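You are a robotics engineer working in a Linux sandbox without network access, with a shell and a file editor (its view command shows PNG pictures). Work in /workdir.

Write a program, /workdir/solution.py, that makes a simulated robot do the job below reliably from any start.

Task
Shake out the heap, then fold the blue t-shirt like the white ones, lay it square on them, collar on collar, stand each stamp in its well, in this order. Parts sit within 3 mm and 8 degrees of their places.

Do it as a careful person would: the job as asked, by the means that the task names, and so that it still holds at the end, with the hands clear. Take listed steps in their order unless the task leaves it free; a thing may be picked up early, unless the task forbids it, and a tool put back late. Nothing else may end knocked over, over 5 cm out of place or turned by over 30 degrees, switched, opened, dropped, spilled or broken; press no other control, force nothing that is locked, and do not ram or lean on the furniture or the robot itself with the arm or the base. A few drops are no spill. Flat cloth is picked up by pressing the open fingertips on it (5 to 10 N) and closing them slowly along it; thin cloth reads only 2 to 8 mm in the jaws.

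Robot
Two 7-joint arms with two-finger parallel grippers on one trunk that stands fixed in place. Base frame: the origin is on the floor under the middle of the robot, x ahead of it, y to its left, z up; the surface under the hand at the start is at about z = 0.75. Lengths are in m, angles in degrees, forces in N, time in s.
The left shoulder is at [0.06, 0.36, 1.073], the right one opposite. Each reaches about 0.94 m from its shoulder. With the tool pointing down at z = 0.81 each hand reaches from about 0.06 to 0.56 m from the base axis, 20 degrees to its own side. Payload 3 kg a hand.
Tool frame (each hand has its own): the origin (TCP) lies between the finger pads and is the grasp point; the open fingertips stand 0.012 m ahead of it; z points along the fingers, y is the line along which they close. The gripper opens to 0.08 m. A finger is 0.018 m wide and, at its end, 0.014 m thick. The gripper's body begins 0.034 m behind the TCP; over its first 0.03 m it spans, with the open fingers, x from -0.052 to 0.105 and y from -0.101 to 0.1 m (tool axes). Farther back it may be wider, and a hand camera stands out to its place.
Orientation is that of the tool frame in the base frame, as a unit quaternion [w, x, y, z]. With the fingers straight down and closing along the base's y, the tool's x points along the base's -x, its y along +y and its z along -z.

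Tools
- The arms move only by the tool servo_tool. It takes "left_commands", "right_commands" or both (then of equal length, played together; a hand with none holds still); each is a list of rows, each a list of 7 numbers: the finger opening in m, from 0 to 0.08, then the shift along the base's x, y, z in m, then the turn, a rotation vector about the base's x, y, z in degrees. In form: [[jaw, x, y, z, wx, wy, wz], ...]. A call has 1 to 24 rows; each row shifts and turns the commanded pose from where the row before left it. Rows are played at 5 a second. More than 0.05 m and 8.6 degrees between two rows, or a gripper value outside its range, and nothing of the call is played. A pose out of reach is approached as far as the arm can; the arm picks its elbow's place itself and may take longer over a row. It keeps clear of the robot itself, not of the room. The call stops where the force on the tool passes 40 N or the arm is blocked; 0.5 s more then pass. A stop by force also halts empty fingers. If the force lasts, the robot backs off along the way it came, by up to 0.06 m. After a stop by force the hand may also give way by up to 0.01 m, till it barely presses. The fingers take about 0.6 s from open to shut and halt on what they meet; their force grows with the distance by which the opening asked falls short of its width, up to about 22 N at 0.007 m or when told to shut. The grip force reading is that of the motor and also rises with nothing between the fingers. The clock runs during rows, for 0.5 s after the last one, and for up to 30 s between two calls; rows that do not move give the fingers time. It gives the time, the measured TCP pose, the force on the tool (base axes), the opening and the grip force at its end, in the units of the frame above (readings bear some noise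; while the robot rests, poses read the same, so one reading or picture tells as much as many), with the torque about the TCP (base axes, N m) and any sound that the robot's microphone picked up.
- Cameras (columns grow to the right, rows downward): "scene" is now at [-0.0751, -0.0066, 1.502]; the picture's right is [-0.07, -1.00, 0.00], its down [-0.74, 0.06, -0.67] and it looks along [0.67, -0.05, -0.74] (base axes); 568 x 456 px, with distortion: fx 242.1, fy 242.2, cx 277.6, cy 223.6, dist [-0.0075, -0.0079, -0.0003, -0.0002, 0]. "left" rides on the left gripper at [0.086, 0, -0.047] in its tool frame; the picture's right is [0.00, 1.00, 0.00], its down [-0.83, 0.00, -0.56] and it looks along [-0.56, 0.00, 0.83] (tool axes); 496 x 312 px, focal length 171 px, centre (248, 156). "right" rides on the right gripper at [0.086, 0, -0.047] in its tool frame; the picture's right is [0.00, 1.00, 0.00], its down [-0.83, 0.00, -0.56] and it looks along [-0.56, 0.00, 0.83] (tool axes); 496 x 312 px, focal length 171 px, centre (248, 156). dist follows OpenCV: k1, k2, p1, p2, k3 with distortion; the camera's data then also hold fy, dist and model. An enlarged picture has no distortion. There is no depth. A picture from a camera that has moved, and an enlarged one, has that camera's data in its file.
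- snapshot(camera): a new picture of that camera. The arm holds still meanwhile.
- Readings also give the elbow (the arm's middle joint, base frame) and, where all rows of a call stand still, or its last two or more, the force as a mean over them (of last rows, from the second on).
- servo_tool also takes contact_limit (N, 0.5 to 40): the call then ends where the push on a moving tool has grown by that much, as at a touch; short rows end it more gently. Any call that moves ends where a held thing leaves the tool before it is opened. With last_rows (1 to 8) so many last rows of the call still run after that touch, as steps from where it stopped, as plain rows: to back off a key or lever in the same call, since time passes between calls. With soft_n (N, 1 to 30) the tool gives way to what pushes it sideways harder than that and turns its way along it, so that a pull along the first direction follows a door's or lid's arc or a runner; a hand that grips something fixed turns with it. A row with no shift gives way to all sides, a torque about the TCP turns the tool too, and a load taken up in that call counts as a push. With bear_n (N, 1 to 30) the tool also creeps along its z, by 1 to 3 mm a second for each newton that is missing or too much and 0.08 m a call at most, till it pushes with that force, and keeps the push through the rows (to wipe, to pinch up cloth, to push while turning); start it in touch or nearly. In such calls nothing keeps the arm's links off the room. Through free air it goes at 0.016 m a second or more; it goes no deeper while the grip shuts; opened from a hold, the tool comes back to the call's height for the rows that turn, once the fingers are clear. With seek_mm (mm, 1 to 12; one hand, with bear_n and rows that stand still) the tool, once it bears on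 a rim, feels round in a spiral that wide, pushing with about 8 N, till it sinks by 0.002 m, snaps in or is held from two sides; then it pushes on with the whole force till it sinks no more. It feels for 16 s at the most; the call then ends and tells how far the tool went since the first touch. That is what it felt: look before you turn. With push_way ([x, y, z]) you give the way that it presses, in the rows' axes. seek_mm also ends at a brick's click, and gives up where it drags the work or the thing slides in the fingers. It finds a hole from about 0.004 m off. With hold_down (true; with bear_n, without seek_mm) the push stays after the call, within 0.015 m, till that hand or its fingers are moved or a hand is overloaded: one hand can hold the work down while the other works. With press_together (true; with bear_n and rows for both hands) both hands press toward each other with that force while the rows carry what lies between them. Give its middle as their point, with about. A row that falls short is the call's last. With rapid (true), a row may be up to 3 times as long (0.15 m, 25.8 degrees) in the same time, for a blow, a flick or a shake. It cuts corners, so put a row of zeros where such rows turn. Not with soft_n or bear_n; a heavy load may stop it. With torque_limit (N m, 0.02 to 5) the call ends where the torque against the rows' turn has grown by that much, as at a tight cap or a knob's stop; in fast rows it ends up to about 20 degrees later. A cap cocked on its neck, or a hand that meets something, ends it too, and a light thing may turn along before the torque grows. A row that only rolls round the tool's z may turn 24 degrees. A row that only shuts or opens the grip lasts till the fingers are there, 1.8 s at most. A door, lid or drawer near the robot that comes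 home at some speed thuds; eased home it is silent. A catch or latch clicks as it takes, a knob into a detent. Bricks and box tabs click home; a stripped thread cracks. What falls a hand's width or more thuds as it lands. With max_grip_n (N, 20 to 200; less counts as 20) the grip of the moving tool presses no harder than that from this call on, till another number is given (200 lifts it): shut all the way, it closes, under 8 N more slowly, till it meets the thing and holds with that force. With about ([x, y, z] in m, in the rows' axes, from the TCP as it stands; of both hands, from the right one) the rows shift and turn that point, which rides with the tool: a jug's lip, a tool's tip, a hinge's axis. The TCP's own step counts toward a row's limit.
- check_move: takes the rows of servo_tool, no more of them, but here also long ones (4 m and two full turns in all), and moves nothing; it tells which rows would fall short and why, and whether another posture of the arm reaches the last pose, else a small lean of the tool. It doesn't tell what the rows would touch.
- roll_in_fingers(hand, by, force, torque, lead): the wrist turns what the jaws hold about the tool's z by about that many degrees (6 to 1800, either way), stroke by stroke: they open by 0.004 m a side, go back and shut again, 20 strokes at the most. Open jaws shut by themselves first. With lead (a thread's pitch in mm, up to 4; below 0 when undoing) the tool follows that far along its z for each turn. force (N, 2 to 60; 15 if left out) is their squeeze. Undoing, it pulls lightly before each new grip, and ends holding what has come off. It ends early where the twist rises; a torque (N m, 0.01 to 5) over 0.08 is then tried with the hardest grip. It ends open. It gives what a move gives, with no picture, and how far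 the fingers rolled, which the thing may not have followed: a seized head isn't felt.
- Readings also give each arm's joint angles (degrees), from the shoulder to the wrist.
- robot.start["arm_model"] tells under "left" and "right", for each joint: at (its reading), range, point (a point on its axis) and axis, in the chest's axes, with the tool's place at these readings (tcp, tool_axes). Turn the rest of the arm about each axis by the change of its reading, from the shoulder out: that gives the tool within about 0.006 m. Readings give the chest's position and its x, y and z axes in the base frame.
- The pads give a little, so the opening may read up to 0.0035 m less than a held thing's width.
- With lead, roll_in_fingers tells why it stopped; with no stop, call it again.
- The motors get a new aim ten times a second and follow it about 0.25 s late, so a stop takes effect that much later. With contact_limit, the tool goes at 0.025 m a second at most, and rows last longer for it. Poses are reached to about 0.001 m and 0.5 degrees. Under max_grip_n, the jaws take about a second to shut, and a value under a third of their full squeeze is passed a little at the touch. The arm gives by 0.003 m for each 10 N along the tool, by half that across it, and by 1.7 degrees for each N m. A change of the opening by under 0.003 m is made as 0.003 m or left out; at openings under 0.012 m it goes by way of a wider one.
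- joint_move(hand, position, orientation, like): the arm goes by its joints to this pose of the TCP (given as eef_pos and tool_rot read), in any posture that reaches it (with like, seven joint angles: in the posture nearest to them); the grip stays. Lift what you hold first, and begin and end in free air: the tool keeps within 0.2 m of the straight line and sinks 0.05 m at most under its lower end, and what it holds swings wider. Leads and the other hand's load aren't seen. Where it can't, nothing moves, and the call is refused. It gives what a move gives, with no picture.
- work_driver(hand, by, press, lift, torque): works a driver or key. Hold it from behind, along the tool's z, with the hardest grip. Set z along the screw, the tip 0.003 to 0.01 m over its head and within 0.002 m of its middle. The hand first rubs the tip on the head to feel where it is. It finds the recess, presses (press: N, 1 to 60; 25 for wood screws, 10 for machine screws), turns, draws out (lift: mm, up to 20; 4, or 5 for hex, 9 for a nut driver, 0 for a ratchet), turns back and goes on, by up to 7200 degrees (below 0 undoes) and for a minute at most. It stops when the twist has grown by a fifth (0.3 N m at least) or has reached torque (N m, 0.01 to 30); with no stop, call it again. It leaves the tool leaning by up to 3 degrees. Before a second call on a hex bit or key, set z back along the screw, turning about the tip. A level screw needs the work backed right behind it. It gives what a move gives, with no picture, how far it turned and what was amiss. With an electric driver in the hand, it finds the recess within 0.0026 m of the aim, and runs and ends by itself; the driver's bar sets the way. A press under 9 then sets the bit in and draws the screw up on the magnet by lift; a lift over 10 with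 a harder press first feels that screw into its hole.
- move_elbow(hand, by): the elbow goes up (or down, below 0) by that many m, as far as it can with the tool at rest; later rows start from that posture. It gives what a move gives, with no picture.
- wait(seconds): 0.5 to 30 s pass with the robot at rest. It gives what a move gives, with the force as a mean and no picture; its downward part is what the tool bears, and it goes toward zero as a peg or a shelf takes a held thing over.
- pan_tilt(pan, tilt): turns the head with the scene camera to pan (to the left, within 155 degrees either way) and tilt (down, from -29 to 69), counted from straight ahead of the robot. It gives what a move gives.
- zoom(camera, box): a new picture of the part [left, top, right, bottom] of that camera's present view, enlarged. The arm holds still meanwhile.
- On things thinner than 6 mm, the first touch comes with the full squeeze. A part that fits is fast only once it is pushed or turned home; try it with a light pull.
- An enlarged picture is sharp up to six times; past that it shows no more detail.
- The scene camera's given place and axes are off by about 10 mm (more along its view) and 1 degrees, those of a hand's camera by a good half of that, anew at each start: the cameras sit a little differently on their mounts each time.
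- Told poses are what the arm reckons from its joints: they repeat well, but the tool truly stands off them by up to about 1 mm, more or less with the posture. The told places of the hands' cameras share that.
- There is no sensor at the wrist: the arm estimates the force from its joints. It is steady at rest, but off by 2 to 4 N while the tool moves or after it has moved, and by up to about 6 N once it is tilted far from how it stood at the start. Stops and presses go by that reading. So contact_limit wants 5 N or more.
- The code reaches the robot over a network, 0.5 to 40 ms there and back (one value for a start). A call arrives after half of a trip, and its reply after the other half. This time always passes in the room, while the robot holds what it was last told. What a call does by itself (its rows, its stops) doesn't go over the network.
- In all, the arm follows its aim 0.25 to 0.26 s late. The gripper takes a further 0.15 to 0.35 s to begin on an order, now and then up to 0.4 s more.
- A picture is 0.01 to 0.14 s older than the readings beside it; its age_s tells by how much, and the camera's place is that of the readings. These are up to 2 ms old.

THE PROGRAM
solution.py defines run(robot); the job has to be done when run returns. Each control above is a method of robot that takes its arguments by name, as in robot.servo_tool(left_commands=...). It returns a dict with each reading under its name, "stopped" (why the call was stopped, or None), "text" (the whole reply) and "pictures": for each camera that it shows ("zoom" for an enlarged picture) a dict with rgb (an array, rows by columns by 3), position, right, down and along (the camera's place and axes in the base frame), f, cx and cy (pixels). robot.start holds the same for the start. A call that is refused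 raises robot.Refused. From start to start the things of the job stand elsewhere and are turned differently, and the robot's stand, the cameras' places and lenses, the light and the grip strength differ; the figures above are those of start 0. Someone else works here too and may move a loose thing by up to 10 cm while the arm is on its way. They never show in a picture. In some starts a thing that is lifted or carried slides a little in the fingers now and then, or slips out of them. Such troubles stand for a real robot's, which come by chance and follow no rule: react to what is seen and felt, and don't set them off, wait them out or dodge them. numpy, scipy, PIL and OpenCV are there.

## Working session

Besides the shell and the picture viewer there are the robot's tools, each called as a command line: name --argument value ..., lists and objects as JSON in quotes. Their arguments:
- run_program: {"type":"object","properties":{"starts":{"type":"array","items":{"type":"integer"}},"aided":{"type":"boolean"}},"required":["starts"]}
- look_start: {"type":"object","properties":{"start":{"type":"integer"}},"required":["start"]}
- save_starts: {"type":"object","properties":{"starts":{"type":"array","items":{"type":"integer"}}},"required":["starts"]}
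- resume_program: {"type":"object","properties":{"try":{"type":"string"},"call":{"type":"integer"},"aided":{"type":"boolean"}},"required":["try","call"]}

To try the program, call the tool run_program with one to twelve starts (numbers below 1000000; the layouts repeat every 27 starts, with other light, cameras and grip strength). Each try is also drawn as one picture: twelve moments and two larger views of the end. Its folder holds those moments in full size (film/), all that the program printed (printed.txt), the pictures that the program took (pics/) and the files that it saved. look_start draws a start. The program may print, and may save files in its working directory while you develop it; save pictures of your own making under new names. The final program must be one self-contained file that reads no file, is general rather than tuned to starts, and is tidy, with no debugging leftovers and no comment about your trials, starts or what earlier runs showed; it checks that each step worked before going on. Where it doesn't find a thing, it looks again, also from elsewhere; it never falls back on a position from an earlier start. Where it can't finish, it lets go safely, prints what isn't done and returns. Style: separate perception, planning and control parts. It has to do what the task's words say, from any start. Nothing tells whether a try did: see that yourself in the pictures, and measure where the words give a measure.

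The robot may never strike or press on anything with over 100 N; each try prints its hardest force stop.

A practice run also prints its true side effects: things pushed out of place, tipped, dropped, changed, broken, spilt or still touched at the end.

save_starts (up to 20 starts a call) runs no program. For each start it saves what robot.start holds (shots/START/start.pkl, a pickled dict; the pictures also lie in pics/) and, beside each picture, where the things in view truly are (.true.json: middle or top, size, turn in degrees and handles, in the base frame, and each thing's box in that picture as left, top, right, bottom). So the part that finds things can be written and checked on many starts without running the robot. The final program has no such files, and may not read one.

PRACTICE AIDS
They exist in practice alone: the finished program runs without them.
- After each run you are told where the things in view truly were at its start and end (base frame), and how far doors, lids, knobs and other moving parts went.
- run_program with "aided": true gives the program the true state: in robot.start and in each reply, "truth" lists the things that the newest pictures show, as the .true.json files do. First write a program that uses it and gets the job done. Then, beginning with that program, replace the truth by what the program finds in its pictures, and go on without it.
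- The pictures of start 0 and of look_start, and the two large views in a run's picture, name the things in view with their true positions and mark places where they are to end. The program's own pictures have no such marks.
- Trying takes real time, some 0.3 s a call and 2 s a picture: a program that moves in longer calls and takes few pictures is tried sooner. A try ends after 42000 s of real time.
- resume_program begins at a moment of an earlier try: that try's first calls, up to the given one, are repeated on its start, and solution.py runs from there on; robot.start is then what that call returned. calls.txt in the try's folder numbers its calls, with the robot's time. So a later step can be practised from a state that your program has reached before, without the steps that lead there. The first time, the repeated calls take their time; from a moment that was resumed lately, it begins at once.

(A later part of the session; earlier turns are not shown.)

```bash
cd /workdir; grep -h "variant\|neat\|packet\|again\|TROUBLE\|LATE\|CRASH" runs/025_start*/log.txt | cut -c1-170
```

```text
0/0 variant 14 1
76/108 TROUBLE a hand could not follow its path
318/2997     again {'r': 0.0015}
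350/3294 TROUBLE a hand could not follow its path
376/3325 TROUBLE the shirt could not be taken by its cuffs
402/3352 TROUBLE the shirt could not be taken by its cuffs
427/3382 TROUBLE the shirt could not be taken by its cuffs
453/3413 TROUBLE the shirt could not be taken by its cuffs
0/0 variant 16 0
264/2119     again {'l': 0.0025}
290/2434     again {'l': 0.0027, 'r': 0.0037}
309/2601   packet [ 0.635 -0.05   0.755] 179 0.22 -0.096 [0.214 0.098]
336/2821     again {'r': 0.0046}
351/3077   neat [[4, -2], [-16, 0]] w 172 [0.64 0.49 0.54 0.71 0.73] 0.831
0/0 variant 20 1
278/2518   packet [ 0.633 -0.017  0.755] -179 0.223 -0.096 [0.208 0.095]
318/2973   neat [[5, -3], [-5, 7]] w 176 [0.27 0.17 0.68 0.63 0.37] 0.829
0/0 variant 25 0
305/2821   packet [ 0.563 -0.179  0.755] -177 0.221 -0.098 [0.229 0.101]
348/3244   neat [[11, 3], [-9, 0]] w 176 [0.43 0.1  0.71 0.65 0.15] 0.827
0/0 variant 26 1
261/2051 TROUBLE no view from the hand's camera can be reached
264/2085 TROUBLE the shirt could not be taken by its cuffs
273/2118 TROUBLE the shirt could not be taken by its cuffs
282/2150 TROUBLE the shirt could not be taken by its cuffs
291/2183 TROUBLE the shirt could not be taken by its cuffs
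0/0 variant 27 0
291/2548   packet [ 0.598 -0.126  0.755] -178 0.214 -0.091 [0.218 0.092]
330/2915   neat [[4, -9], [-6, -1]] w 168 [0.37 0.42 0.38 0.49 0.19] 0.833
0/0 variant 29 0
249/2236   packet [ 0.609 -0.122  0.755] -178 0.216 -0.093 [0.23  0.094]
286/2674   neat [[0, 1], [-9, -1]] w 173 [0.36 0.34 0.62 0.53 0.41] 0.831
0/0 variant 30 1
239/2070     again {'l': 0.0028}
279/2512   packet [ 0.574 -0.172  0.755] -178 0.214 -0.093 [0.228 0.098]
316/2884   neat [[6, 3], [-12, 11]] w 175 [0.47 0.58 1.12 0.58 0.04] 0.827
495/4421     again {'l': 0.0032}
556/4861     again {'l': 0.0032, 'r': 0.0064}
569/4957   packet [ 0.575 -0.162  0.755] 176 0.219 -0.095 [0.226 0.098]
608/5254   neat [[15, 7], [-18, 2]] w 175 [0.71 0.34 0.77 0.7  0.51] 0.824
0/0 variant 31 0
302/2630   packet [ 0.597 -0.056  0.755] 178 0.213 -0.094 [0.229 0.093]
337/2947   neat [[-1, 6], [-4, 1]] w 174 [0.24 0.27 0.77 0.6  0.04] 0.83
0/0 variant 32 1
399/3918   packet [ 0.619 -0.022  0.755] -180 0.218 -0.096 [0.224 0.096]
438/4184   neat [[6, -4], [-10, -6]] w 174 [0.41 0.38 0.2  0.65 0.52] 0.826
0/0 variant 33 1
234/1742 TROUBLE a hand could not follow its path
248/1756 TROUBLE the shirt could not be taken by its cuffs
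261/1769 TROUBLE the shirt could not be taken by its cuffs
275/1783 TROUBLE the shirt could not be taken by its cuffs
288/1797 TROUBLE the shirt could not be taken by its cuffs
298/1812 TROUBLE no view from the hand's camera can be reached
300/1815 TROUBLE no view from the hand's camera can be reached
305/1830 TROUBLE the orange stamp cannot be reached
310/1838 TROUBLE no view from the hand's camera can be reached
315/1848 TROUBLE no view from the hand's camera can be reached
319/1855 TROUBLE no view from the hand's camera can be reached
322/1858 TROUBLE no view from the hand's camera can be reached
326/1873 TROUBLE the orange stamp cannot be reached
331/1880 TROUBLE no view from the hand's camera can be reached
336/1890 TROUBLE no view from the hand's camera can be reached
340/1895 TROUBLE no view from the hand's camera can be reached
342/1898 TROUBLE no view from the hand's camera can be reached
347/1912 TROUBLE the orange stamp cannot be reached
352/1919 TROUBLE no view from the hand's camera can be reached
357/1929 TROUBLE no view from the hand's camera can be reached
362/1935 TROUBLE no view from the hand's camera can be reached
365/1939 TROUBLE no view from the hand's camera can be reached
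369/1954 TROUBLE the orange stamp cannot be reached
374/1961 TROUBLE no view from the hand's camera can be reached
379/1971 TROUBLE no view from the hand's camera can be reached
383/1976 TROUBLE no view from the hand's camera can be reached
385/1980 TROUBLE no view from the hand's camera can be reached
390/1994 TROUBLE the orange stamp cannot be reached
394/2001 TROUBLE no view from the hand's camera can be reached
399/2010 TROUBLE no view from the hand's camera can be reached
404/2015 TROUBLE no view from the hand's camera can be reached
406/2018 TROUBLE no view from the hand's camera can be reached
410/2032 TROUBLE the orange stamp cannot be reached
415/2039 TROUBLE no view from the hand's camera can be reached
420/2049 TROUBLE no view from the hand's camera can be reached
424/2055 TROUBLE no view from the hand's camera can be reached
426/2058 TROUBLE no view from the hand's camera can be reached
430/2072 TROUBLE the orange stamp cannot be reached
435/2079 TROUBLE no view from the hand's camera can be reached
440/2088 TROUBLE no view from the hand's camera can be reached
0/0 variant 36 0
257/2181     again {'r': 0.0022}
313/2817   packet [ 0.58  -0.173  0.755] -178 0.21 -0.096 [0.21  0.097]
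350/3253   neat [[-1, 9], [-6, 0]] w 183 [0.38 0.37 0.72 0.44 0.54] 0.831
```

```bash
cd /workdir; for s in 26 33 14; do echo == $s; grep -n "" runs/025_start$s/log.txt | grep -v "press\|pinched" | awk -F: '{print}' | grep -B14 -A6 -m1 "261/2051 TROUBLE\|234/1742 TROUBLE\|350/3294 TROUBLE" | cut -c1-260; done
```

```text
== 26
62:220/1599     plan 1.1 {'l': (-30, [28, 22, 16], []), 'r': (0, [0, 0, 0], [])}
66:242/1822   side 1 [ 0.81  -0.093  0.755] 176 [ 92.  95.  97. 100. 100.  97.  95.] 0
67:242/1822   side -1 [ 0.811 -0.098  0.755] 177 [164. 161. 161. 162. 201. 215. 177.] 2
68:242/1824     plan 2.1 {'r': (27, [28, 28, 28], []), 'l': (-3, [8, 8, 16], [-15])}
73:261/2049    check: right hand would fall short: row 1 (row 1: joint 5, 6 at its end (1 is at the shoulder); short by 0.206 m and 16.0 degrees; another posture of the arm reaches the last pose)
74:261/2049    check: right hand would fall short: row 1 (row 1: joint 5, 6 at its end (1 is at the shoulder); short by 0.233 m and 39.0 degrees; another posture of the arm reaches the last pose)
75:261/2049    check: right hand would fall short: row 1 (row 1: joint 5, 6 at its end (1 is at the shoulder); short by 0.274 m and 21.0 degrees; another posture of the arm reaches the last pose)
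76:261/2050    check: right hand would fall short: row 1 (row 1: joint 5, 6 at its end (1 is at the shoulder); short by 0.271 m and 12.0 degrees; another posture of the arm reaches the last pose)
77:261/2050    check: right hand would fall short: row 1 (row 1: joint 5, 6 at its end (1 is at the shoulder); short by 0.282 m and 43.0 degrees; another posture of the arm reaches the last pose)
78:261/2050    check: right hand would fall short: row 1, 2 (row 1: joint 5, 6 at its end (1 is at the shoulder); short by 0.097 m and 19.0 degrees; another posture of the arm reaches the last pose)
79:261/2050    check: right hand would fall short: row 1 (row 1: joint 5, 6 at its end (1 is at the shoulder); short by 0.112 m and 6.0 degrees; another posture of the arm reaches the last pose)
80:261/2050    check: right hand would fall short: row 1 (row 1: joint 1, 6 at its end (1 is at the shoulder); short by 0.117 m and 5.0 degrees; another posture of the arm reaches the last pose)
81:261/2051    check: right hand would fall short: row 1, 2 (row 1: joint 5, 6 at its end (1 is at the shoulder); short by 0.109 m and 30.0 degrees; another posture of the arm reaches the last pose)
82:261/2051    check: right hand would fall short: row 1, 2 (row 1: joint 5, 6 at its end (1 is at the shoulder); short by 0.11 m and 34.0 degrees; another posture of the arm reaches the last pose)
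83:261/2051 TROUBLE no view from the hand's camera can be reached
84:264/2054  holding [] l [0.629, 0.66, 1.08] w=0.08 F=[1.8, 2.8, 1.5] q=[-65, 21, 43, 95, -15, 70, -193] | r [0.454, -0.098, 0.861] w=0.0405 F=[-0.7, 0.6, -1.1] q=[65, 22, -42, 130, -128, -17, -47]
85:264/2054    check: right hand would fall short: row 1 (row 1: joint 5, 6 at its end (1 is at the shoulder); short by 0.088 m and 11.0 degrees; another posture of the arm reaches the last pose)
86:264/2054    check: right hand would fall short: row 1 (row 1: joint 5, 6 at its end (1 is at the shoulder); short by 0.126 m and 32.0 degrees; another posture of the arm reaches the last pose)
87:264/2054    check: right hand would fall short: row 1 (row 1: joint 5, 6 at its end (1 is at the shoulder); short by 0.155 m and 18.0 degrees; another posture of the arm reaches the last pose)
88:264/2055    check: right hand would fall short: row 1 (row 1: joint 5, 6 at its end (1 is at the shoulder); short by 0.156 m and 10.0 degrees; another posture of the arm reaches the last pose)
89:264/2055    check: right hand would fall short: row 1 (row 1: joint 5, 6 at its end (1 is at the shoulder); short by 0.167 m and 39.0 degrees; another posture of the arm reaches the last pose)
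== 33
48:173/945    !! 3 8 0.004 stopped in row 6 (right hand): the force on the tool changed by as much as was a left joints allow a turn about the tool's z of: [70.0, -340.0] right joints allow a turn about the tool's z of: [340.0, -70.0] l [0.528, 0.091, 1.25] w=
49:176/1006   stretch 0.472 ['corner 3 at 4', 'corner 2 at 2']
50:176/1006     print 0
51:176/1006     square 119 0.94
52:187/1109     plan 0.1 {'l': (0, [8], []), 'r': (0, [0], [])}
53:187/1109   hem [('corner 0 at 18', 0.74), ('corner 1 at 13', 0.75)]
58:200/1265 place [ 0.84  -0.076  0.755] edge 0.41800000000000026
59:212/1417   open 0.94
60:212/1417     print 0
61:212/1417 OPEN
62:212/1417   side 1 [ 0.844 -0.075  0.755] -180 [156. 157. 157. 159. 174. 201. 174.] 2
63:212/1419     plan 3.5 {'l': (-45, [34, 34, 34], []), 'r': (0, [0, 0, 8], [])}
66:233/1741    !! 2 9 0.012 None left hand out of reach, approached as far as the arm can: row 4 (row 4: joint 5, 6 at its end (1 is at the shoulder); short by 0.074 m and 6.0 degrees l [0.555, 0.186, 0.935] w=0.0797 F=[0.3, -0.8, -0.7] q=[29, 22, -14, 109, -1
67:234/1742    !! 0 6 0.062 None left hand out of reach, approached as far as the arm can: row 1 (row 1: joint 5, 6 at its end (1 is at the shoulder); short by 0.062 m and 5.0 degrees l [0.556, 0.198, 0.938] w=0.0797 F=[0.9, -0.9, -0.5] q=[27, 21, -15, 109, -1
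68:234/1742 TROUBLE a hand could not follow its path
69:236/1744  holding [] l [0.556, 0.198, 0.938] w=0.0797 F=[1.0, -1.1, -0.6] q=[27, 21, -15, 109, -163, -33, -25] | r [0.82, -0.11, 0.86] w=0.0397 F=[0.1, -1.5, 0.1] q=[10, 59, 15, 62, -18, 54, -154]
70:237/1745    !! 0 6 0.07 None left hand out of reach, approached as far as the arm can: row 1 (row 1: joint 5, 6 at its end (1 is at the shoulder); short by 0.07 m and 6.0 degrees) l [0.557, 0.209, 0.939] w=0.0797 F=[1.3, -1.3, -0.2] q=[26, 20, -15, 110, -16
71:237/1745  holding [] l [0.557, 0.209, 0.939] w=0.0797 F=[1.3, -1.3, -0.2] q=[26, 20, -15, 110, -163, -33, -25] | r [0.82, -0.11, 0.86] w=0.0397 F=[-0.1, -1.6, 0.1] q=[10, 59, 15, 62, -18, 54, -154]
72:238/1746    !! 0 6 0.069 None left hand out of reach, approached as far as the arm can: row 1 (row 1: joint 5, 6 at its end (1 is at the shoulder); short by 0.069 m and 5.0 degrees l [0.557, 0.22, 0.941] w=0.0797 F=[2.1, -0.5, 0.2] q=[26, 20, -16, 110, -163
73:238/1746  holding [] l [0.557, 0.22, 0.941] w=0.0797 F=[2.1, -0.5, 0.2] q=[26, 20, -16, 110, -163, -33, -26] | r [0.82, -0.11, 0.86] w=0.0397 F=[0.4, -1.5, 0.2] q=[10, 59, 15, 62, -18, 54, -154]
74:238/1746    !! 0 6 0.067 None left hand out of reach, approached as far as the arm can: row 1 (row 1: joint 5, 6 at its end (1 is at the shoulder); short by 0.067 m and 5.0 degrees l [0.558, 0.23, 0.943] w=0.0797 F=[1.1, -1.7, -1.0] q=[24, 20, -16, 111, -16
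== 14
89:302/2790   side -1 [ 0.828 -0.133  0.755] 179 [160. 159. 158. 159. 172. 207. 179.] 2
90:302/2792     plan 10.2 {'l': (-31, [28, 40, 34], [15, 15, 15]), 'r': (-16, [16, 0, 0], [15, 15, 15, 15, 15, 15, 15])}
94:313/2877    !! 2 4 0.009 None left hand out of reach, approached as far as the arm can: row 3 (row 3: joint 6 at its end (1 is at the shoulder); short by 0.005 m and 3.0 degrees) l l [0.528, 0.054, 0.787] w=0.0035 F=[-1.8, 0.0, -1.6] q=[38, 37, -4, 139, 0, 
95:314/2893    !! 0 1 0.026 None left hand out of reach, approached as far as the arm can: row 1 (row 1: joint 6 at its end (1 is at the shoulder); short by 0.015 m and 9.0 degrees) l l [0.529, 0.053, 0.788] w=0.0035 F=[0.2, 1.8, -0.9] q=[38, 37, -4, 139, 0, -
97:318/2997     again {'r': 0.0015}
98:319/3012    !! 0 9 0.021 None left hand out of reach, approached as far as the arm can: row 1 (row 1: joint 6 at its end (1 is at the shoulder); short by 0.02 m and 4.0 degrees) le l [0.528, 0.051, 0.792] w=0.0035 F=[1.0, -0.7, 0.9] q=[37, 36, -2, 139, 3, -
99:321/3045    !! 0 8 0.042 None left hand out of reach, approached as far as the arm can: row 1 (row 1: joint 6 at its end (1 is at the shoulder); short by 0.041 m and 8.0 degrees) l l [0.529, 0.049, 0.794] w=0.0035 F=[0.3, 0.6, -1.7] q=[36, 36, -2, 139, 2, -
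100:329/3087   side -1 [ 0.828 -0.131  0.755] -179 [159. 160. 163. 165. 207. 238. -50.] 2
101:329/3089     plan 13.0 {'l': (16, [40, 46, 34], [-15, -15, -15, -15, -15, -15]), 'r': (-14, [16, 0, 0], [15, 15, 15, 15, 15, 15, 15])}
105:343/3236    !! 6 9 0.009 None left hand out of reach, approached as far as the arm can: row 7 (row 7: the arm would meet the other arm; short by 0.01 m and 0.0 degrees) left joints l [0.529, -0.088, 0.842] w=0.0027 F=[0.3, 1.3, 0.3] q=[0, 45, 50, 114, -101
106:344/3254    !! 0 2 0.022 None left hand out of reach, approached as far as the arm can: row 1 (row 1: the arm would meet the other arm; short by 0.022 m and 0.0 degrees) left joint l [0.53, -0.095, 0.837] w=0.0027 F=[-0.3, 1.4, 1.1] q=[2, 46, 49, 112, -101
107:348/3290    !! 2 3 0.033 None left hand out of reach, approached as far as the arm can: row 3 (row 3: the arm would meet the other arm; short by 0.032 m and 0.0 degrees) left joint l [0.53, -0.178, 0.827] w=0.0176 F=[-2.3, -0.1, 0.9] q=[15, 55, 47, 98, -10
108:348/3293    !! 0 11 0.016 None left hand out of reach, approached as far as the arm can: row 1 (row 1: the arm would meet the other arm; short by 0.015 m and 0.0 degrees) left joint l [0.531, -0.177, 0.844] w=0.0176 F=[0.4, -0.7, -1.4] q=[14, 53, 48, 99, -
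109:350/3294    !! 0 10 0.092 None left hand out of reach, approached as far as the arm can: row 1 (row 1: the arm would meet the other arm; short by 0.091 m and 4.0 degrees) left joint l [0.531, -0.178, 0.844] w=0.0799 F=[-0.8, 0.7, -0.8] q=[14, 53, 48, 99, -
110:350/3294 TROUBLE a hand could not follow its path
111:351/3295    !! 0 2 0.0 None left hand out of reach, approached as far as the arm can: row 2 (row 2: the arm would meet the other arm; short by 0.016 m and 0.0 degrees) left joint l [0.531, -0.178, 0.844] w=0.0799 F=[-0.8, 0.8, -0.8] q=[14, 53, 48, 99, -101
112:352/3296    !! 0 1 0.016 None left hand out of reach, approached as far as the arm can: row 1 (row 1: the arm would meet the other arm; short by 0.016 m and 0.0 degrees) left joint l [0.531, -0.178, 0.844] w=0.0799 F=[-0.9, 0.8, -0.8] q=[14, 53, 48, 99, -1
113:353/3297  holding [] l [0.531, -0.178, 0.844] w=0.0799 F=[-0.9, 0.7, -0.8] q=[14, 53, 48, 99, -101, 58, -43] | r [0.804, -0.097, 0.86] w=0.0405 F=[-0.3, -1.1, -0.1] q=[-136, -65, 134, 64, 62, 64, -174]
114:354/3298    !! 0 11 0.016 None left hand out of reach, approached as far as the arm can: row 1 (row 1: the arm would meet the other arm; short by 0.016 m and 0.0 degrees) left joint l [0.531, -0.178, 0.844] w=0.0799 F=[-0.9, 0.8, -0.8] q=[14, 53, 48, 99, -
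115:354/3299    !! 0 10 0.093 None left hand out of reach, approached as far as the arm can: row 1 (row 1: the arm would meet the other arm; short by 0.093 m and 4.0 degrees) left joint l [0.531, -0.178, 0.844] w=0.0799 F=[-0.8, 0.8, -0.8] q=[14, 53, 48, 99, -
116:354/3299  holding [] l [0.531, -0.178, 0.844] w=0.0799 F=[-0.8, 0.8, -0.8] q=[14, 53, 48, 99, -101, 58, -43] | r [0.804, -0.097, 0.86] w=0.0405 F=[-0.2, -1.2, 0.0] q=[-136, -65, 134, 64, 62, 64, -174]
```

```bash
cd /workdir; cat src/e1_arms.py; cat src/e2_survey.py
```

```text
class Trouble(Exception):
    """A step did not go as planned."""


class Arms:
    """Moves the hands along legs. A leg is a dict with the hands' goal poses and, if wanted,
    step (m a row), spin (degrees a row) and rows (the least number of rows)."""

    def __init__(self, robot):
        self.robot, self.state = robot, dict(robot.start)
        self.pose = {}
        for hand in HANDS:
            tool = self.tool(hand)
            self.pose[hand] = Pose(tool.p, wrist_middle(hand, tool.p), jaw=min(0.08, self.width(hand))).fitted(tool.p, tool.R)

    def tool(self, hand):
        w, x, y, z = self.state[hand + "_tool_rot"]
        return Body(self.state[hand + "_eef_pos"], Rotation.from_quat([x, y, z, w]).as_matrix())

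    def width(self, hand):
        return self.state[hand + "_width"]

    def force(self, hand):
        return np.array(self.state[hand + "_wrist_force"])

    def call(self, name, **arguments):
        try:
            reply = getattr(self.robot, name)(**arguments)
        except self.robot.Refused as refusal:
            raise Trouble(f"the robot refused {name}: {refusal}") from refusal
        self.state.update({key: value for key, value in reply.items() if key != "pictures"})
        return reply

    def commands(self, path):
        rows, before = {hand + "_commands": [] for hand in path[0]}, dict(self.pose)
        for poses in path:
            for hand, pose in poses.items():
                step = (pose.jaw, *(pose.p - before[hand].p), *turn_vector(pose.R @ before[hand].R.T))
                rows[hand + "_commands"].append([float(value) for value in step])
            before.update(poses)
        return rows

    def can(self, *legs):
        """Whether the robot expects to follow these legs in full."""
        path = sample_legs(self.pose, [{**leg, "step": 0.5, "spin": 60, "rows": 1} for leg in legs])
        try:
            text = self.call("check_move", **self.commands(path[:24]))["text"]
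        except Trouble:
            return False
        if "would fall short" in text: LOG("   check:", text[:200])  #D
        return "would fall short" not in text

    def miss(self, poses):
        """How far the hands are from poses; a degree counts as 2.8 mm."""
        return max(max(np.linalg.norm(self.tool(hand).p - pose.p), 0.0028 * np.linalg.norm(turn_vector(self.tool(hand).R @ pose.R.T)))
                   for hand, pose in poses.items())

    def attempt(self, *legs, **options):
        """Plays the legs, going on where a row falls a little short; False if the robot was stopped or missed the end."""
        path = sample_legs(self.pose, legs)
        while path:
            part, path = path[:24], path[24:]
            rows = self.commands(part)
            table = np.concatenate(list(rows.values()))
            if np.linalg.norm(table[:, 1:4], axis=1).max() > 0.0499 or np.linalg.norm(table[:, 4:], axis=1).max() > 8.55:
                rows["rapid"] = True
            stopped = self.call("servo_tool", **rows, **options)["stopped"]
            self.pose.update(part[-1])
            if stopped or self.miss(part[-1]) > 0.014:
                row = np.argmin([self.miss(poses) for poses in part])
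                LOG("   !!", row, len(part), round(self.miss(part[row]), 3), str(stopped)[:80], TEXT(self.state)[:150], STATE(self))  #D
                self.pose.update({hand: pose.fitted(self.tool(hand).p, self.tool(hand).R) for hand, pose in part[row].items()})
                if stopped or row == len(part) - 1 or self.miss(part[row]) > 0.03:
                    return False
                path = part[row + 1:] + path
        return True

    def run(self, *legs, **options):
        if not self.attempt(*legs, **options):
            raise Trouble("a hand could not follow its path")

    def way_to(self, goals):
        """Legs through free air to the goals, if possible such that the robot expects to follow them."""
        ways = travel_ways(self.pose, goals)
        return next((way for way in ways if len(ways) == 1 or self.can(*way)), ways[0])

    def travel(self, still=0, **goals):
        self.run(*self.way_to(goals), *[goals] * still)

    def settle(self, hand, goal):
        """Brings the measured pose to the goal more closely than one move does."""
        for _ in range(2):
            tool, aim = self.tool(hand), self.pose[hand]
            miss, twist = goal.p - tool.p, goal.R @ tool.R.T
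            if np.linalg.norm(miss * [1, 1, 0.3]) > 0.0005 or np.linalg.norm(turn_vector(twist)) > 0.7:
                self.run({hand: aim.fitted(aim.p + miss, twist @ aim.R), "rows": 2, "step": 0.008})

    def lift_elbow(self, hand):
        sag = arm_joints(hand, self.pose[hand])[0][2] - self.state[hand + "_elbow"][2]
        if sag > 0.04:
            self.call("move_elbow", hand=hand, by=float(sag))
            LOG("   elbow", hand, round(sag, 3), STATE(self))  #D

    def unwind(self, hand):
        """Turns an upper arm back that has wound up toward its stops; the hand must be in free air."""
        joints, pose = self.state[hand + "_joint angles"], self.pose[hand]
        if abs(joints[2]) > 50:
            elbow, wrist = (point - SHOULDER[hand] for point in arm_joints(hand, pose)[:2])
            like = [-SIDE[hand] * heading(wrist), heading([elbow[2], elbow[:2] @ unit(wrist[:2])]) - 14.6, 0, joints[3], 0, *joints[5:]]
            with suppress(Trouble):
                self.call("joint_move", hand=hand, position=pose.p.tolist(), like=[float(angle) for angle in like],
                          orientation=np.roll(Rotation.from_matrix(pose.R).as_quat(), 1).tolist())
            LOG("   unwind", hand, np.round(joints), np.round(self.state[hand + "_joint angles"]), round(self.miss({hand: pose}), 4))  #D

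    def let_go(self):
        """Puts down whatever the hands hold, opens them and raises them."""
        for hand in HANDS:
            pose = self.pose[hand]
            if pose.jaw < 0.002 and pose.p[2] > TABLE + 0.07 and self.width(hand) > 0.001:
                self.attempt({hand: pose.but(z=TABLE + 0.12 if pose.p[2] > TABLE + 0.12 else None)})
                self.attempt({hand: self.pose[hand].but(z=TABLE + 0.04)}, contact_limit=6)
        for hand in HANDS:
            opened = self.pose[hand].but(jaw=max(self.pose[hand].jaw, 0.04))
            self.attempt({hand: opened}, {hand: opened.but(z=max(opened.p[2], TRAVEL_HEIGHT))})

    @contextmanager
    def recovering(self):
        """Frees the hands after a step that went wrong, so that it can be tried again."""
        try:
            yield
        except Trouble as trouble:
            LOG("TROUBLE", trouble)  #D
            self.let_go()

    def park(self, *hands):
        goals = {hand: parking_pose(hand, self.pose[hand]) for hand in hands}
        if goals := {hand: goal for hand, goal in goals.items() if np.linalg.norm(goal.p - self.pose[hand].p) > 0.01}:
            self.travel(**goals)
            for hand in goals:
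                self.unwind(hand)
                self.lift_elbow(hand)


class Eyes:
    """Takes enlarged pictures of places, with the cameras' measured mounts."""

    def __init__(self, arms):
        self.arms = arms
        self.mounts = {camera: np.zeros(6) for camera in (*HANDS, "scene")}
        self.whole = {camera: View(arms.call("snapshot", camera=camera)["pictures"][camera], camera)
                      for camera in self.mounts}
        self.in_tool = {hand: relative(arms.tool(hand), Body(*self.whole[hand].told)) for hand in HANDS}

    def see(self, camera, point, size):
        """A view of the given size in metres around a point, from where the camera is."""
        whole = self.whole[camera]
        if camera in HANDS:
            place = combined(self.arms.tool(camera), self.in_tool[camera])
            whole.told = (place.p, place.R)
        whole.remount(self.mounts[camera])
        full = np.array(whole.rgb.shape[1::-1])
        half = full * np.clip(size * whole.scale(point) / full[1], 1 / 6, 1) / 2
        middle = np.clip(whole.pixels(point), half, full - half)
        box = [int(round(value)) for value in (*(middle - half), *(middle + half))]
        picture = self.arms.call("zoom", camera=camera, box=box)["pictures"]["zoom"]
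        KEEP(self, camera, picture)  #D
        return View(picture, camera, self.mounts[camera])

    def look(self, hand, point, size, height, side=0.0, az=None, lean=12.0):
        """Brings a hand's camera over a point and takes a view of it."""
        arms, other = self.arms, other_hand(hand)
        wish = Pose(point, arms.pose[hand].az if az is None else az, lean)
        other_arm = arm_balls(other, arms.pose[other])[0] + [0, 0, 0, 0.05]
        for pose in viewing_poses(hand, point, height, side, wish, 1 if az is None else 3, other_arm)[:30:3]:
            if arms.can(*travel_legs(arms.pose, {hand: pose})):
                arms.travel(still=1, **{hand: pose})
                return self.see(hand, point, size)
        raise Trouble("no view from the hand's camera can be reached")
class Table:
    """What is where: found by looking, and kept up to date."""

    def __init__(self, arms, eyes):
        self.arms, self.eyes = arms, eyes
        self.holder = self.pile = self.edge = self.board = None
        self.stamps, self.seated = {}, set()

    def search(self, name, spot, hand, near=None):
        """Looks for something: where it was, with the scene camera, then with a hand's camera all over its side."""
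        if near is not None and (found := spot(self.eyes.look(hand, near, 0.5, 0.34))) is not None:
            return found
        side = SIDE[hand]
        for x, y in ((0.65, 0.2 if side > 0 else -0.5), (0.6, 0.0 if side > 0 else -0.3)):
            if (found := spot(self.eyes.see("scene", np.array([x, y, TABLE]), 0.55))) is not None:
                return found
        for x, y in product((0.6, 0.75, 0.45), (0.2, 0.4, 0.0) if side > 0 else (-0.5, -0.3, -0.7)):
            with suppress(Trouble):
                if (found := spot(self.eyes.look(hand, np.array([x, y, TABLE]), 0.5, 0.34))) is not None:
                    return found
        raise Trouble(f"the {name} was not found")

    def measure_mount(self, hand, marks, body, sight):
        """Views a marked body from several sides and works out how the hand's camera sits; returns the body."""
        level, ahead, sign = body.p[2], heading(body.p - SHOULDER[hand]), SIDE[hand]
        for _ in range(3):
            sightings = []
            for az, lean, height, side in ((260, 12, 0.26, -20), (180, -8, 0.2, 28), (95, 0, 0.2, -28), (85, 36, 0.18, 25),
                                           (15, 36, 0.2, -10)):
                view = self.eyes.look(hand, body.p, 0.3, height, sign * side, ahead + sign * az, lean)
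                if (seen := sight(view)) is not None:
                    body = seen[0]
                    sightings.append((view, seen[1]))
            if len(sightings) >= 4:
                mount, body, miss = calibrate(on_floor(marks), body, level, sightings)
                LOG("mount", hand, len(sightings), (mount[:3] * 1000).round(1), mount[3:].round(2), body.p.round(4), turn_vector(body.R).round(1), round(miss, 2))  #D
                if miss < 2.5:
                    self.eyes.mounts[hand] = mount
                    return body
        raise Trouble(f"the {hand} camera could not be calibrated")

    def survey(self):
        def wells(view):
            if (rough := spot_holder(view)) is not None:
                holder, share = fit_holder([view], rough)
                return (holder, view.pixels(holder.world(on_floor(WELLS)))) if share > 0.6 else None

        self.arms.park(*HANDS)
        self.pile = self.measure_mount("right", PRINT, self.search("white pile", spot_pile, "right")[0], spot_pile)
        self.pile = Body(at_height(self.pile.p, PILE_TOP), turn(heading(self.pile.R[:, 0]) * UP))
        self.arms.park("right")
        self.holder = self.measure_mount("left", WELLS, self.search("stamp holder", spot_holder, "left"), wells)
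        for back in (0.18, 0.26, 0.12):
            view = self.eyes.look("left", at_height(self.holder.p - [back, 0.08, 0], TABLE), 1.0, 0.36, az=160)
            self.edge = find_table_edge(view, self.holder.p[1] + np.linspace(-0.25, 0.1, 30))
            if self.edge is not None:
                self.board = find_board(view, self.holder, self.edge)
                LOG("edge", self.edge, "board", *self.board[::-1])  #D
                return
        raise Trouble("the table's edge was not found")

    def find_pile(self):
        """Measures the pile's place anew, from right above it."""
        for _ in range(3):
            if seen := spot_pile(self.eyes.look("right", self.pile.p, 0.4, 0.3)):
                self.pile = seen[0]
                return
            self.arms.park("right")
            self.pile = self.search("white pile", spot_pile, "right")[0]
        raise Trouble("the white pile could not be measured")

    def check_holder(self):
        """Measures the holder's pose anew and sees which stamps stand in their wells."""
        for again in range(3):
            if again:
                self.holder = self.search("stamp holder", lambda view: spot_holder(view, self.seated), "left", self.holder.p)
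            views = [self.eyes.look("left", self.holder.p, 0.22, 0.21, side) for side in (-18, 18)]
            standing = [well_poses(colour, self.holder, -WELL_DEPTH)[0] for colour in self.seated]
            holder, share = fit_holder(views, self.holder, standing)
            LOG("  holder", holder.p.round(4), turn_vector(holder.R).round(1), round(share, 2))  #D
            if share > 0.55:
                break
        else:
            raise Trouble("the stamp holder could not be measured")
        self.holder = holder
        for colour in sorted(self.seated):
            self.stamps[colour] = well_poses(colour, holder, -WELL_DEPTH)[0]
            stamp, share = refit_stamp(colour, views, self.stamps[colour], holder)
            LOG("    seated?", colour, round(share, 2), ((relative(holder, stamp).p - at_height(WELLS[colour], 0)) * 1000).round(1), round(relative(holder, stamp).tilt))  #D
            if share < 0.6 or not is_seated(colour, stamp, holder):
                self.seated.remove(colour)

    def inspect_stamp(self, colour, near):
        """The stamp's pose from close views around a place, or None."""
        for az in (None, 20):
            views = [self.eyes.look("left", near, 0.15, 0.19, side, az) for side in (-24, 24)]
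            heads = find_knobs(colour, views, near, 0.12)
            if not heads:
                return None
            stamp, share = fit_stamp(colour, views, heads, self.holder)
            LOG("  inspect", colour, stamp.p.round(4), round(stamp.tilt), round(share, 2), TRUE(self.arms, colour, stamp))  #D
            if share > 0.52:
                return stamp
            near = at_height(heads[0], TABLE + 0.025)
        return None

    def overviews(self, middle):
        return [self.eyes.look("left", at_height(middle, TABLE), 0.45, 0.34, side, az=90) for side in (-16, 16)]

    def find_stamp(self, colour, views=None):
        """Looks for a stamp where it was last, then in overviews of ever more of the table."""
        last = self.stamps.get(colour)
        stamp = last and self.inspect_stamp(colour, last.world(HEAD / 2))
        board = np.array([self.edge + 0.16, self.board[1] + 0.09, TABLE])
        middles = [last.p] if last else [board]
        middles += [board + [x, y, 0] for x, y in product((0, 0.2), (0, -0.2, 0.2))]
        while stamp is None and middles:
            middle = middles.pop(0)
            with suppress(Trouble):
                views = views or self.overviews(middle)
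                heads = find_knobs(colour, views, middle, 0.32)
                for head in heads[:1] + [head for head in heads if np.linalg.norm(head - heads[0]) > 0.07]:
                    stamp = stamp or self.inspect_stamp(colour, at_height(head, TABLE + 0.025))
            views = None
        if stamp is None:
            self.stamps.pop(colour, None)
            raise Trouble(f"the {colour} stamp was not found")
        self.stamps[colour] = stamp
        return stamp

    def obstacles(self, but=None):
        pile = np.c_[pile_outline(self.pile) - 0.015 * UP, np.full(len(pile_outline(self.pile)), 0.015)]
        return np.vstack([stamp_balls(stamp for colour, stamp in self.stamps.items() if colour != but),
                          holder_balls(self.holder), pile])
```

```bash
cd /workdir; cat src/d1_reach.py; cat src/d3_shirt_plan.py
```

```text
TRAVEL_HEIGHT = TABLE + 0.11
HAND_BALLS = np.array([[0, y, -0.067, 0.034] for y in (-0.072, -0.036, 0, 0.036, 0.072)]
                      + [[0.086, 0, -0.052, 0.026], [0.055, 0, -0.07, 0.022], [0, 0, -0.012, 0.024]]
                      + [[0, 0, z, 0.048] for z in (-0.125, -0.18, -0.245)])
ARM_BALLS = np.array([[s, 0, 0.055] for s in (0, 0.25, 0.5, 0.75, 1)] + [[s, 0.085, 0.045] for s in (0, 0.2, 0.4)])


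def other_hand(hand):
    return HANDS[hand == "left"]


def arm_joints(hand, pose):
    """Elbow (held high) and wrist of an arm in this pose, and the level direction toward its inner side."""
    shoulder, pointing = SHOULDER[hand], pose.R[..., 2]
    flange = pose.p - 0.207 * pointing
    side = unit(np.cross(UP, flange - shoulder))
    wrist = flange + 0.088 * unit(np.cross(side, pointing))
    span = np.linalg.norm(wrist - shoulder, axis=-1, keepdims=True)
    line = (wrist - shoulder) / span
    along = np.clip((0.3266 ** 2 - 0.3928 ** 2 + span ** 2) / (2 * span), -0.326, 0.326)
    elbow = shoulder + along * line + np.sqrt(0.3266 ** 2 - along ** 2) * unit(UP - line * line[..., 2:])
    return elbow, wrist, -SIDE[hand] * side


def balls_at(middles, radii):
    return np.concatenate([middles, np.broadcast_to(radii, middles.shape[:-1])[..., None]], axis=-1)


def tool_balls(pose, balls):
    return balls_at(pose.p[..., None, :] + balls[:, :3] @ pose.R.swapaxes(-1, -2), balls[:, 3])


def arm_balls(hand, pose):
    """Balls (x, y, z, radius) that cover hand and forearm, and the reach that the arm has to spare."""
    elbow, wrist, inward = (point[..., None, :] for point in arm_joints(hand, pose))
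    forearm = balls_at(wrist + (elbow - wrist) * ARM_BALLS[:, :1] + inward * ARM_BALLS[:, 1:2], ARM_BALLS[:, 2])
    return (np.concatenate([tool_balls(pose, HAND_BALLS), forearm], axis=-2),
            0.715 - np.linalg.norm(wrist[..., 0, :] - SHOULDER[hand], axis=-1))


def ball_gap(balls, others):
    """The smallest gap between each set of balls and one set of others."""
    gaps = (cdist(balls.reshape(-1, 4)[:, :3], others[:, :3]) - others[:, 3]).min(axis=1)
    return (gaps.reshape(balls.shape[:-1]) - balls[..., 3]).min(axis=-1)


def wrist_middle(hand, point):
    """The hand's heading at which its wrist is halfway between the stops."""
    line = point - SHOULDER[hand]
    return np.degrees(np.arctan2(line[..., 1], line[..., 0])) + 135 * SIDE[hand]


def wrist_room(hand, pose):
    """Degrees that the wrist can still roll before its stop."""
    return 164 - abs(pose.az - wrist_middle(hand, pose.p))


def pose_cost(hand, pose, obstacles=None):
    """How awkward a pose is: near the end of the reach or of the wrist's roll, tilted, or close to obstacles."""
    balls, spare = arm_balls(hand, pose)
    cost = ((pose.lean / 40) ** 2 + (pose.roll / 20) ** 2 + np.maximum(0, 10 - wrist_room(hand, pose)) / 12
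            + np.maximum(0, 0.015 - spare) * 200 + np.maximum(0, spare - 0.44) * 30)
    if obstacles is not None:
        fingers = np.array([[0, s * (pose.jaw / 2 + 0.008), z, 0.012] for s in (-1, 1) for z in (0.002, -0.015)])
        cost += np.maximum(0, 0.006 - ball_gap(np.concatenate([balls, tool_balls(pose, fingers)], axis=-2), obstacles)) * 500
    return cost


def viewing_poses(hand, point, height, side, wish, firmness, obstacles):
    """Poses, best first, from which the hand's camera sees a point clear of the fingers, side degrees off its middle."""
    options = []
    for az, lean in product(np.round(wish.az / 15) * 15 + np.arange(-360, 361, 15), (12, 0, -8, 24, 36)):
        R = Pose(point, az, lean).R
        sight = R @ CAMERA_AXES @ [np.tan(np.radians(side)), -0.3, 1.0]
        pose = Pose(point + sight * height / sight[2] - R @ CAMERA_IN_TOOL, az, lean)
        if wrist_room(hand, pose) > -5:
            unwished = abs(lean - wish.lean) / 30 + abs(az - wish.az) / 150
            options.append((pose_cost(hand, pose, obstacles) + firmness * unwished, pose))
    return [pose for _, pose in sorted(options, key=lambda option: option[0])]


def sample_legs(start, legs):
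    """The hands' poses, row by row, along legs."""
    hands = [hand for hand in HANDS if any(hand in leg for leg in legs)]
    now, path = dict(start), []
    for leg in legs:
        step, count = leg.get("step", 0.048), leg.get("rows", 1)
        spin = leg.get("spin", 8.0 if step <= 0.05 else 15.0)
        for hand in hands:
            a, b = now[hand], leg.get(hand, now[hand])
            angle = np.hypot(b.az - a.az, b.lean - a.lean) + abs(b.roll - a.roll)
            count = int(max(count, np.ceil(np.linalg.norm(b.p - a.p) / step - 1e-6), np.ceil(angle / spin)))
        path += [{hand: now[hand].toward(leg.get(hand, now[hand]), (i + 1) / count) for hand in hands}
                 for i in range(count)]
        now.update(path[-1])
    return path


def gap_along(start, legs):
    """The smallest gap between the arms along legs."""
    path = sample_legs(start, [{**leg, "step": 0.06, "spin": 20} for leg in legs])
    return min(ball_gap(*[arm_balls(hand, {**start, **poses}[hand])[0] for hand in HANDS]) for poses in path)


def travel_ways(start, goals):
    """Ways up, across and down to the goals, together or in turn; those that keep the arms well apart come first."""
    def high(pose):
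        return pose.but(z=max(pose.p[2], TRAVEL_HEIGHT))

    rise = {hand: high(start[hand]) for hand in goals if start[hand].p[2] < TRAVEL_HEIGHT - 0.015}
    across = {hand: high(goal) for hand, goal in goals.items()}
    down = {hand: goal for hand, goal in goals.items() if goal.p[2] < TRAVEL_HEIGHT}
    ways = [[across]]
    if len(goals) == 2:
        ways += [[{hand: across[hand]} for hand in order] for order in permutations(HANDS)]
        ways.sort(key=lambda way: -min(0.09, round(gap_along({**start, **rise}, way), 3)))
    return [[{**leg, "step": 0.035 if leg is down else 0.09} for leg in [rise, *way, down] if leg] for way in ways]


def travel_legs(start, goals):
    return travel_ways(start, goals)[0]


def parking_pose(hand, present):
    """A pose out of the way of the other arm and of the scene camera, far enough out that the upper arm leans forward."""
    if hand == "left":
        return Pose([0.63, 0.66, 1.08], np.clip(present.az, 5, 200))
    return Pose([0.67, -0.6, 1.06], np.clip(present.az, -200, -20))
OPEN_EDGE = Polynomial([0.158, -0.02])
FOLDED_EDGE = Polynomial([0.082, 0.012])
CREASE = 0.202
TILTS = np.array(list(product((0, -8, -15, 8, 16, 22, 28, 34, 40, 46), (0, -15, 15))))
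COST_LIMIT = 12.0
FOLD_INSET = 0.027
LIFT = ((0.016, 0.014, 0), (0.02, 0.045, 0), (0.04, 0.11, 0), (0.095, 0.2, 0), (0.1, 0.28, 0))
DRAPE = ((0.51, 1.14, 26), (0.46, 0.93, 26), (0.17, 0.73, 26), (-0.18, 0.43, 28), (-0.44, 0.17, 32))


@dataclass
class Grip:
    """The path of the fingertips from a pinch on, the opening before it, and the hand's wished heading."""
    path: np.ndarray
    jaw: float
    az: float
    slack: float = 45.0
    period: float = 180.0


@dataclass
class Stance:
    """A heading with which a hand may follow a grip. Poses, their costs and the balls that cover the arm are
    listed by point of the path and by tilt; raised has the balls for the hand's way in and out."""
    cost: float
    poses: Pose
    costs: np.ndarray
    balls: np.ndarray
    raised: np.ndarray

    @cached_property
    def least_cost(self):
        return self.cost + path_cost(self.costs.min(axis=1))


def path_cost(costs):
    return 0.8 * costs[0] + 0.7 * max(costs)


def best_stances(hand, grip, present, obstacles):
    lean, roll = TILTS.T
    tips = 0.012 * np.cos(np.radians(lean)) + 0.008 * np.sin(np.radians(abs(lean)))
    stances = []
    for az in np.round(wrist_middle(hand, grip.path[0]) / 15) * 15 + grip.az % 15 + np.arange(-180, 166, 15):
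        poses = Pose(grip.path[:, None] + tips[:, None] * UP, az, lean, roll, grip.jaw)
        balls, raised = (arm_balls(hand, poses.but(p=p))[0] for p in (poses.p, poses.p * [1, 1, 0] + TRAVEL_HEIGHT * UP))
        costs = (pose_cost(hand, poses, obstacles) + np.maximum(0, -lean) / 30
                 + 500 * np.maximum(0, TABLE + 0.05 - balls[..., :5, 2].min(axis=-1)))
        costs[0] += np.where(roll == 0, np.maximum(0, lean - 28) / 6, np.inf)
        cost = abs(az - present.az) / 300 + (wrap(az - grip.az, grip.period) / grip.slack) ** 2
        stances.append(Stance(cost, poses, costs, balls, raised))
    return sorted(stances, key=lambda stance: stance.least_cost)[:18]


def crowding(first, second):
    """The cost of two arms' closeness, for each pair of their sets of balls."""
    gaps = cdist(first[..., :3].reshape(-1, 3), second[..., :3].reshape(-1, 3)).reshape(first.shape[:2] + second.shape[:2])
    gaps = ((gaps - second[0, :, 3]).min(axis=3) - first[0, :, 3:]).min(axis=1)
    return 40 * np.maximum(0, 0.06 - gaps) + 1000 * np.maximum(0, 0.038 - gaps)


def choose_tilts(stances):
    """The cost and each hand's poses if, point by point, the hands take the best tilts for their stances."""
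    count, chosen, totals = len(stances[0].costs), [], []
    for point in range(count):
        costs = [stance.costs[point] + (np.sum((TILTS - TILTS[chosen[-1][i]]) ** 2, axis=1) / 400 if chosen else 0)
                 for i, stance in enumerate(stances)]
        fair = [np.nonzero(cost < cost.min() + 5)[0] for cost in costs]
        total = costs[0][fair[0]]
        if len(stances) == 2:
            crowded = crowding(stances[0].balls[point, fair[0]], stances[1].balls[point, fair[1]])
            if point in (0, count - 1):
                crowded = np.maximum(crowded, crowding(stances[0].raised[point, fair[0]], stances[1].raised[point, fair[1]]))
            total = total[:, None] + costs[1][fair[1]] + crowded
        chosen.append([tilts[i] for tilts, i in zip(fair, np.unravel_index(total.argmin(), total.shape))])
        totals.append(total.min())
    return (sum(stance.cost for stance in stances) + path_cost(totals),
            [[Pose(stance.poses.p[point, tilt], stance.poses.az, *TILTS[tilt], stance.poses.jaw) for point, tilt in enumerate(tilts)]
             for stance, tilts in zip(stances, zip(*chosen))])


def plan_grips(grips, choices, present, obstacles):
    """The cost and each hand's poses for doing the grips at the same time, with the best choice of hands for them."""
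    least, plan = np.inf, None
    for hands in choices:
        for stances in product(*[best_stances(hand, grip, present[hand], obstacles) for hand, grip in zip(hands, grips)]):
            if sum(stance.least_cost for stance in stances) < least:
                cost, poses = choose_tilts(stances)
                if cost < least:
                    least, plan = cost, dict(zip(hands, poses))
    LOG("    plan", round(least, 1), {h[0]: (round(q[0].az), [int(p.lean) for p in q[::3]], [int(p.roll) for p in q if p.roll]) for h, q in plan.items()})  #D
    return least, plan


def tip_grip(hand, point, inward):
    """Pinches a corner so that the cloth will lead toward the other hand when both point ahead."""
    return Grip(point + np.outer((0.001, 0.06), UP), 0.035, inward + (70 if hand == "left" else -90), period=360)


def arc(start, end, height):
    angles = np.linspace(0, np.pi, 7)[:, None]
    return start + (end - start) * (1 - np.cos(angles)) / 2 + height * np.linalg.norm(end - start) / 2 * np.sin(angles) * UP


def floor_at(points, board):
    """The height of what lies under points: the table, or the board that has this corner."""
    offset = np.asarray(points)[..., :2] - board
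    return TABLE + BOARD[2] * np.all((offset > 0) & (offset < BOARD[:2]), axis=-1)


def footing(points, board):
    """How far pinches at these points are from having one finger on the board and the other beside it."""
    x, y = (points[:, :2] - board).T
    return np.maximum(np.minimum(x - 0.008, y - 0.025), -y - 0.04)


def folding_place(edge, board, pile):
    """Where the open shirt is laid: a sleeve either well on the board or clear of it, the other clear of the pile,
    the hem in reach and, as far as can be, the collar on the table."""
    def cost(frame):
        left, right = (np.linalg.norm((frame.world([0.016, -0.06 * SIDE[hand], 0]) - SHOULDER[hand])[:2]) for hand in HANDS)
        overhang = edge - frame.world([SHIRT_LENGTH, 0, 0])[0]
        excess = np.array([(left - 0.85) / 0.01, (right - 0.8) / 0.01, (overhang + 0.01) / 0.025,
                           (pile_outline(pile)[:, 1].max() + 0.24 - frame.p[1]) / 0.01])
        return np.sum(np.maximum(0, excess) ** 2) + 10 * max(left - 0.05, right)

    return min((Body([x, board[1] - y, CLOTH], turn(angle * UP))
                for x in np.arange(0.77, 0.95, 0.005) for y, angle in ((0.155, 178), (0.24, 182))), key=cost)


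def holding_reach(z):
    return np.interp(z, (0.8, 1.0, 1.2, 1.37), (0.885, 0.925, 0.925, 0.885))


def holding_pose(hand, point):
    """The pose in which a hand holds cloth up at a point."""
    line = np.asarray(point) - SHOULDER[hand]
    reach = np.linalg.norm(line[:2])
    lean = np.interp(reach, (0.55, 0.88), (0, 40)) + np.interp(point[2], (0.85, 1.35), (0, np.interp(reach, (0.35, 0.6), (10, 50))))
    return Pose(point - max(0, reach - holding_reach(point[2])) * unit(at_height(line, 0)), heading(line) + 5 * SIDE[hand], lean, jaw=0)


def holding_leg(middle, width, step):
    """Both hands side by side about a middle, or as near to it as both reach."""
    ahead = SHOULDER["left"][0] + np.sqrt(holding_reach(middle[2]) ** 2 - (abs(middle[1]) + SHOULDER["left"][1] - width / 2) ** 2)
    spots = {hand: [min(middle[0], ahead), middle[1] + SIDE[hand] * width / 2, middle[2]] for hand in HANDS}
    return {**{hand: holding_pose(hand, np.array(spot)) for hand, spot in spots.items()}, "step": step}


def corner_grip(point):
    """Pinches a corner of the hem."""
    return Grip(np.array([at_height(point, TABLE + 0.001), at_height(point, TABLE + 0.06)]), 0.035, 0, period=360)


def sleeve_spot(rim, frame, side, board, obstacles):
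    """Where a sleeve with this rim is pinched: far out, toward the shoulder, and with both fingers on one level."""
    insets = np.repeat((0.021, 0.015, 0.009), len(rim))
    spots = np.tile(rim, (3, 1)) - np.outer(side * insets, frame.R[:, 1]) - 0.005 * frame.R[:, 0]
    room = np.minimum(0.03, ball_gap(balls_at(spots[:, None] + 0.01 * UP, 0), obstacles))
    merit = frame.local(spots) @ [0.28, side, 0] + 1.5 * insets + 3 * room + 4 * np.clip(footing(spots, board), -0.01, 0)
    return spots[np.argmax(merit)]


def hem_spot(rim, frame, side):
    """Where a corner of the hem with this rim is pinched."""
    x, y, _ = frame.local(rim).T * [[1], [side], [1]]
    return rim[np.argmax(np.where(y > y.max() - 0.016, y - 0.7 * x, -np.inf))] + frame.R @ [0.024, -0.014 * side, 0]


def side_grips(outline, frame, side, edge, board, obstacles):
    """Folds over the sleeve and the hem's corner on one side, as far as they stick out, and strokes them down."""
    def excess(points):
        x, y, _ = frame.local(points).T
        return side * y - FOLDED_EDGE(x)

    def grip(spot, bend, stroke, slack):
        way, nudge = 2 * (excess(spot) - bend), 1.7 * excess(spot) + 0.03
        ends = ((way, 0.026), (way + stroke, 0.019)) if way > nudge / 3 else ((nudge, 0.016), (nudge, 0.03))
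        goal, out = (at_height(spot - side * way * frame.R[:, 1], TABLE + height) for way, height in ends)
        path = np.vstack([arc(at_height(spot, floor_at(spot, board) + 0.001), goal, 0.7), out])
        return Grip(path, 0.035, heading(frame.R[:, 0]), slack)

    loose = outline[(excess(outline) > 0.018) & (outline[:, 0] > edge + 0.008)]
    stations, grips = frame.local(loose)[:, 0], []
    if len(rim := loose[stations > 0.22]):
        grips.append(grip(sleeve_spot(rim, frame, side, board, obstacles), 0.024, 0.05, 60))
    if len(rim := loose[stations < 0.15]):
        grips.append(grip(hem_spot(rim, frame, side), 0.023, 0.035, 20))
    return grips


def end_corners(outline, frame, inset):
    """How far from the axis of a panel, which points toward the robot, each hand pinches the panel's far end."""
    return {hand: -SIDE[hand] * (side_edge(outline, frame, -SIDE[hand], np.array([0.03]))[0] - inset) for hand in HANDS}


def hem_grips(outline, frame):
    """Folds the lower part of the long strip over toward the collar."""
    over = arc(np.array([0.016, 0, 0.02]), np.array([2 * CREASE - 0.016, 0.008, 0.03]), 0.7)
    return [Grip(frame.world(np.vstack([[0.016, 0, -0.001], over, over[-1] + 0.03 * UP]) + [0, y, 0]), 0.032, heading(frame.R[:, 1]), 90)
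            for y in end_corners(outline, frame, 0.018).values()]


def hinging_pose(hand, point, ahead, pitch):
    """The pose in which a hand holds its end of the fold of a packet that lies along a heading.

    The fingers close along that heading and point ahead by pitch; they point inward to keep the side flaps in."""
    lean = np.interp(point[2], (TABLE + 0.03, TABLE + 0.1), (-12 - 2 * SIDE[hand], -24))
    room = np.interp(np.linalg.norm((point - SHOULDER[hand])[:2]), (0.3, 0.5), (0, 1))
    return Pose(point, ahead + 90 * SIDE[hand], lean, -pitch * room * SIDE[hand], jaw=0.04)


def stacking_plan(outline, packet, length, pile):
    """Each hand's poses that take the packet by its fold and hang it over the pile, and those that lay it down face up."""
    corners, hanging, laying = end_corners(outline, packet, FOLD_INSET), {}, {}
    for hand, y in corners.items():
        across = SIDE[hand] * (corners["right"] - corners["left"] + 0.004) / 2
        over, *laying[hand] = [hinging_pose(hand, pile.world([x * length, across, z * length]), heading(pile.R[:, 0]), pitch)
                               for x, z, pitch in DRAPE]
        hanging[hand] = [hinging_pose(hand, packet.world([x, y, z]), heading(-packet.R[:, 0]), pitch) for x, z, pitch in LIFT] + [over]
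    return hanging, laying


def stacking_cost(pile, outline, edge):
    """How badly the pile would lie for both hands to lay on it the packet with this outline; under 1 is good."""
    reach = [np.linalg.norm((pile.world([x * PILE_LENGTH, 0.068, 0]) - SHOULDER["left"])[:2]) for x, *_ in (DRAPE[0], DRAPE[-1])]
    rim = pile_outline(pile)
    excess = np.array([(reach[0] - 0.885) / 0.02, (reach[1] - 0.845) / 0.02, (abs(heading(pile.R[:, 0]) - 4) - 4) / 25,
                       (depth_inside(outline[::8], rim).max() + 0.035) / 0.025, (edge + 0.01 - rim[:, 0].min()) / 0.025])
    return np.linalg.norm(np.maximum(0, excess))


def pushing_pose(pile, side, lean, along, across, height):
    """The right hand's pose with its fingertips' front edges at a place beside the pile, facing its left (side 1) or right."""
    cos, sin = direction(lean)
    point = pile.world([along, -side * (across + 0.009 * cos + 0.012 * sin), 0])
    return Pose(at_height(point, height + 0.012 * cos - 0.009 * sin), heading(pile.R[:, 0]) - 180 - 90 * side, lean)


def plan_push(pile, side, lean, cost):
    """The right hand's poses that push the pile sideways (1: to its left) with both fingertips, along the arc
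    whose end has the least cost, and where the pile will then lie."""
    def pose(body, line):
        return pushing_pose(body, side, lean, np.clip(line, -0.05, 0.025), PILE_WIDTH / 2, TABLE + 0.011)

    options = []
    for drift, bend in product(range(-24, 25, 6), np.linspace(-5, 5, 11)):
        line = 0.012 * side * bend - np.tan(np.radians(drift)) * PILE_WIDTH / 2
        if -0.08 < line < 0.062:
            step = Body(at_height(0.01 * direction(side * (90 - drift)), 0), turn(np.degrees(0.01 * bend) * UP))
            track = list(accumulate([step] * 32, combined, initial=pile))
            effort = pose_cost("right", pose(pile, line)) + abs(drift) / 100 + abs(bend) / 30
            costs = np.array([cost(body) for body in track[1:]])
            setbacks = np.maximum.accumulate(costs - np.minimum.accumulate(costs))
            options += [(costs[n] + n / 40 + effort, line, track[:n + 2]) for n in np.nonzero(setbacks < 0.5)[0]]
    _, line, track = min(options, key=lambda option: option[0])
    return [pose(pile, line).but(by=-0.025 * side * pile.R[:, 1])] + [pose(body, line) for body in track[::-2][::-1]], track[-1]
```

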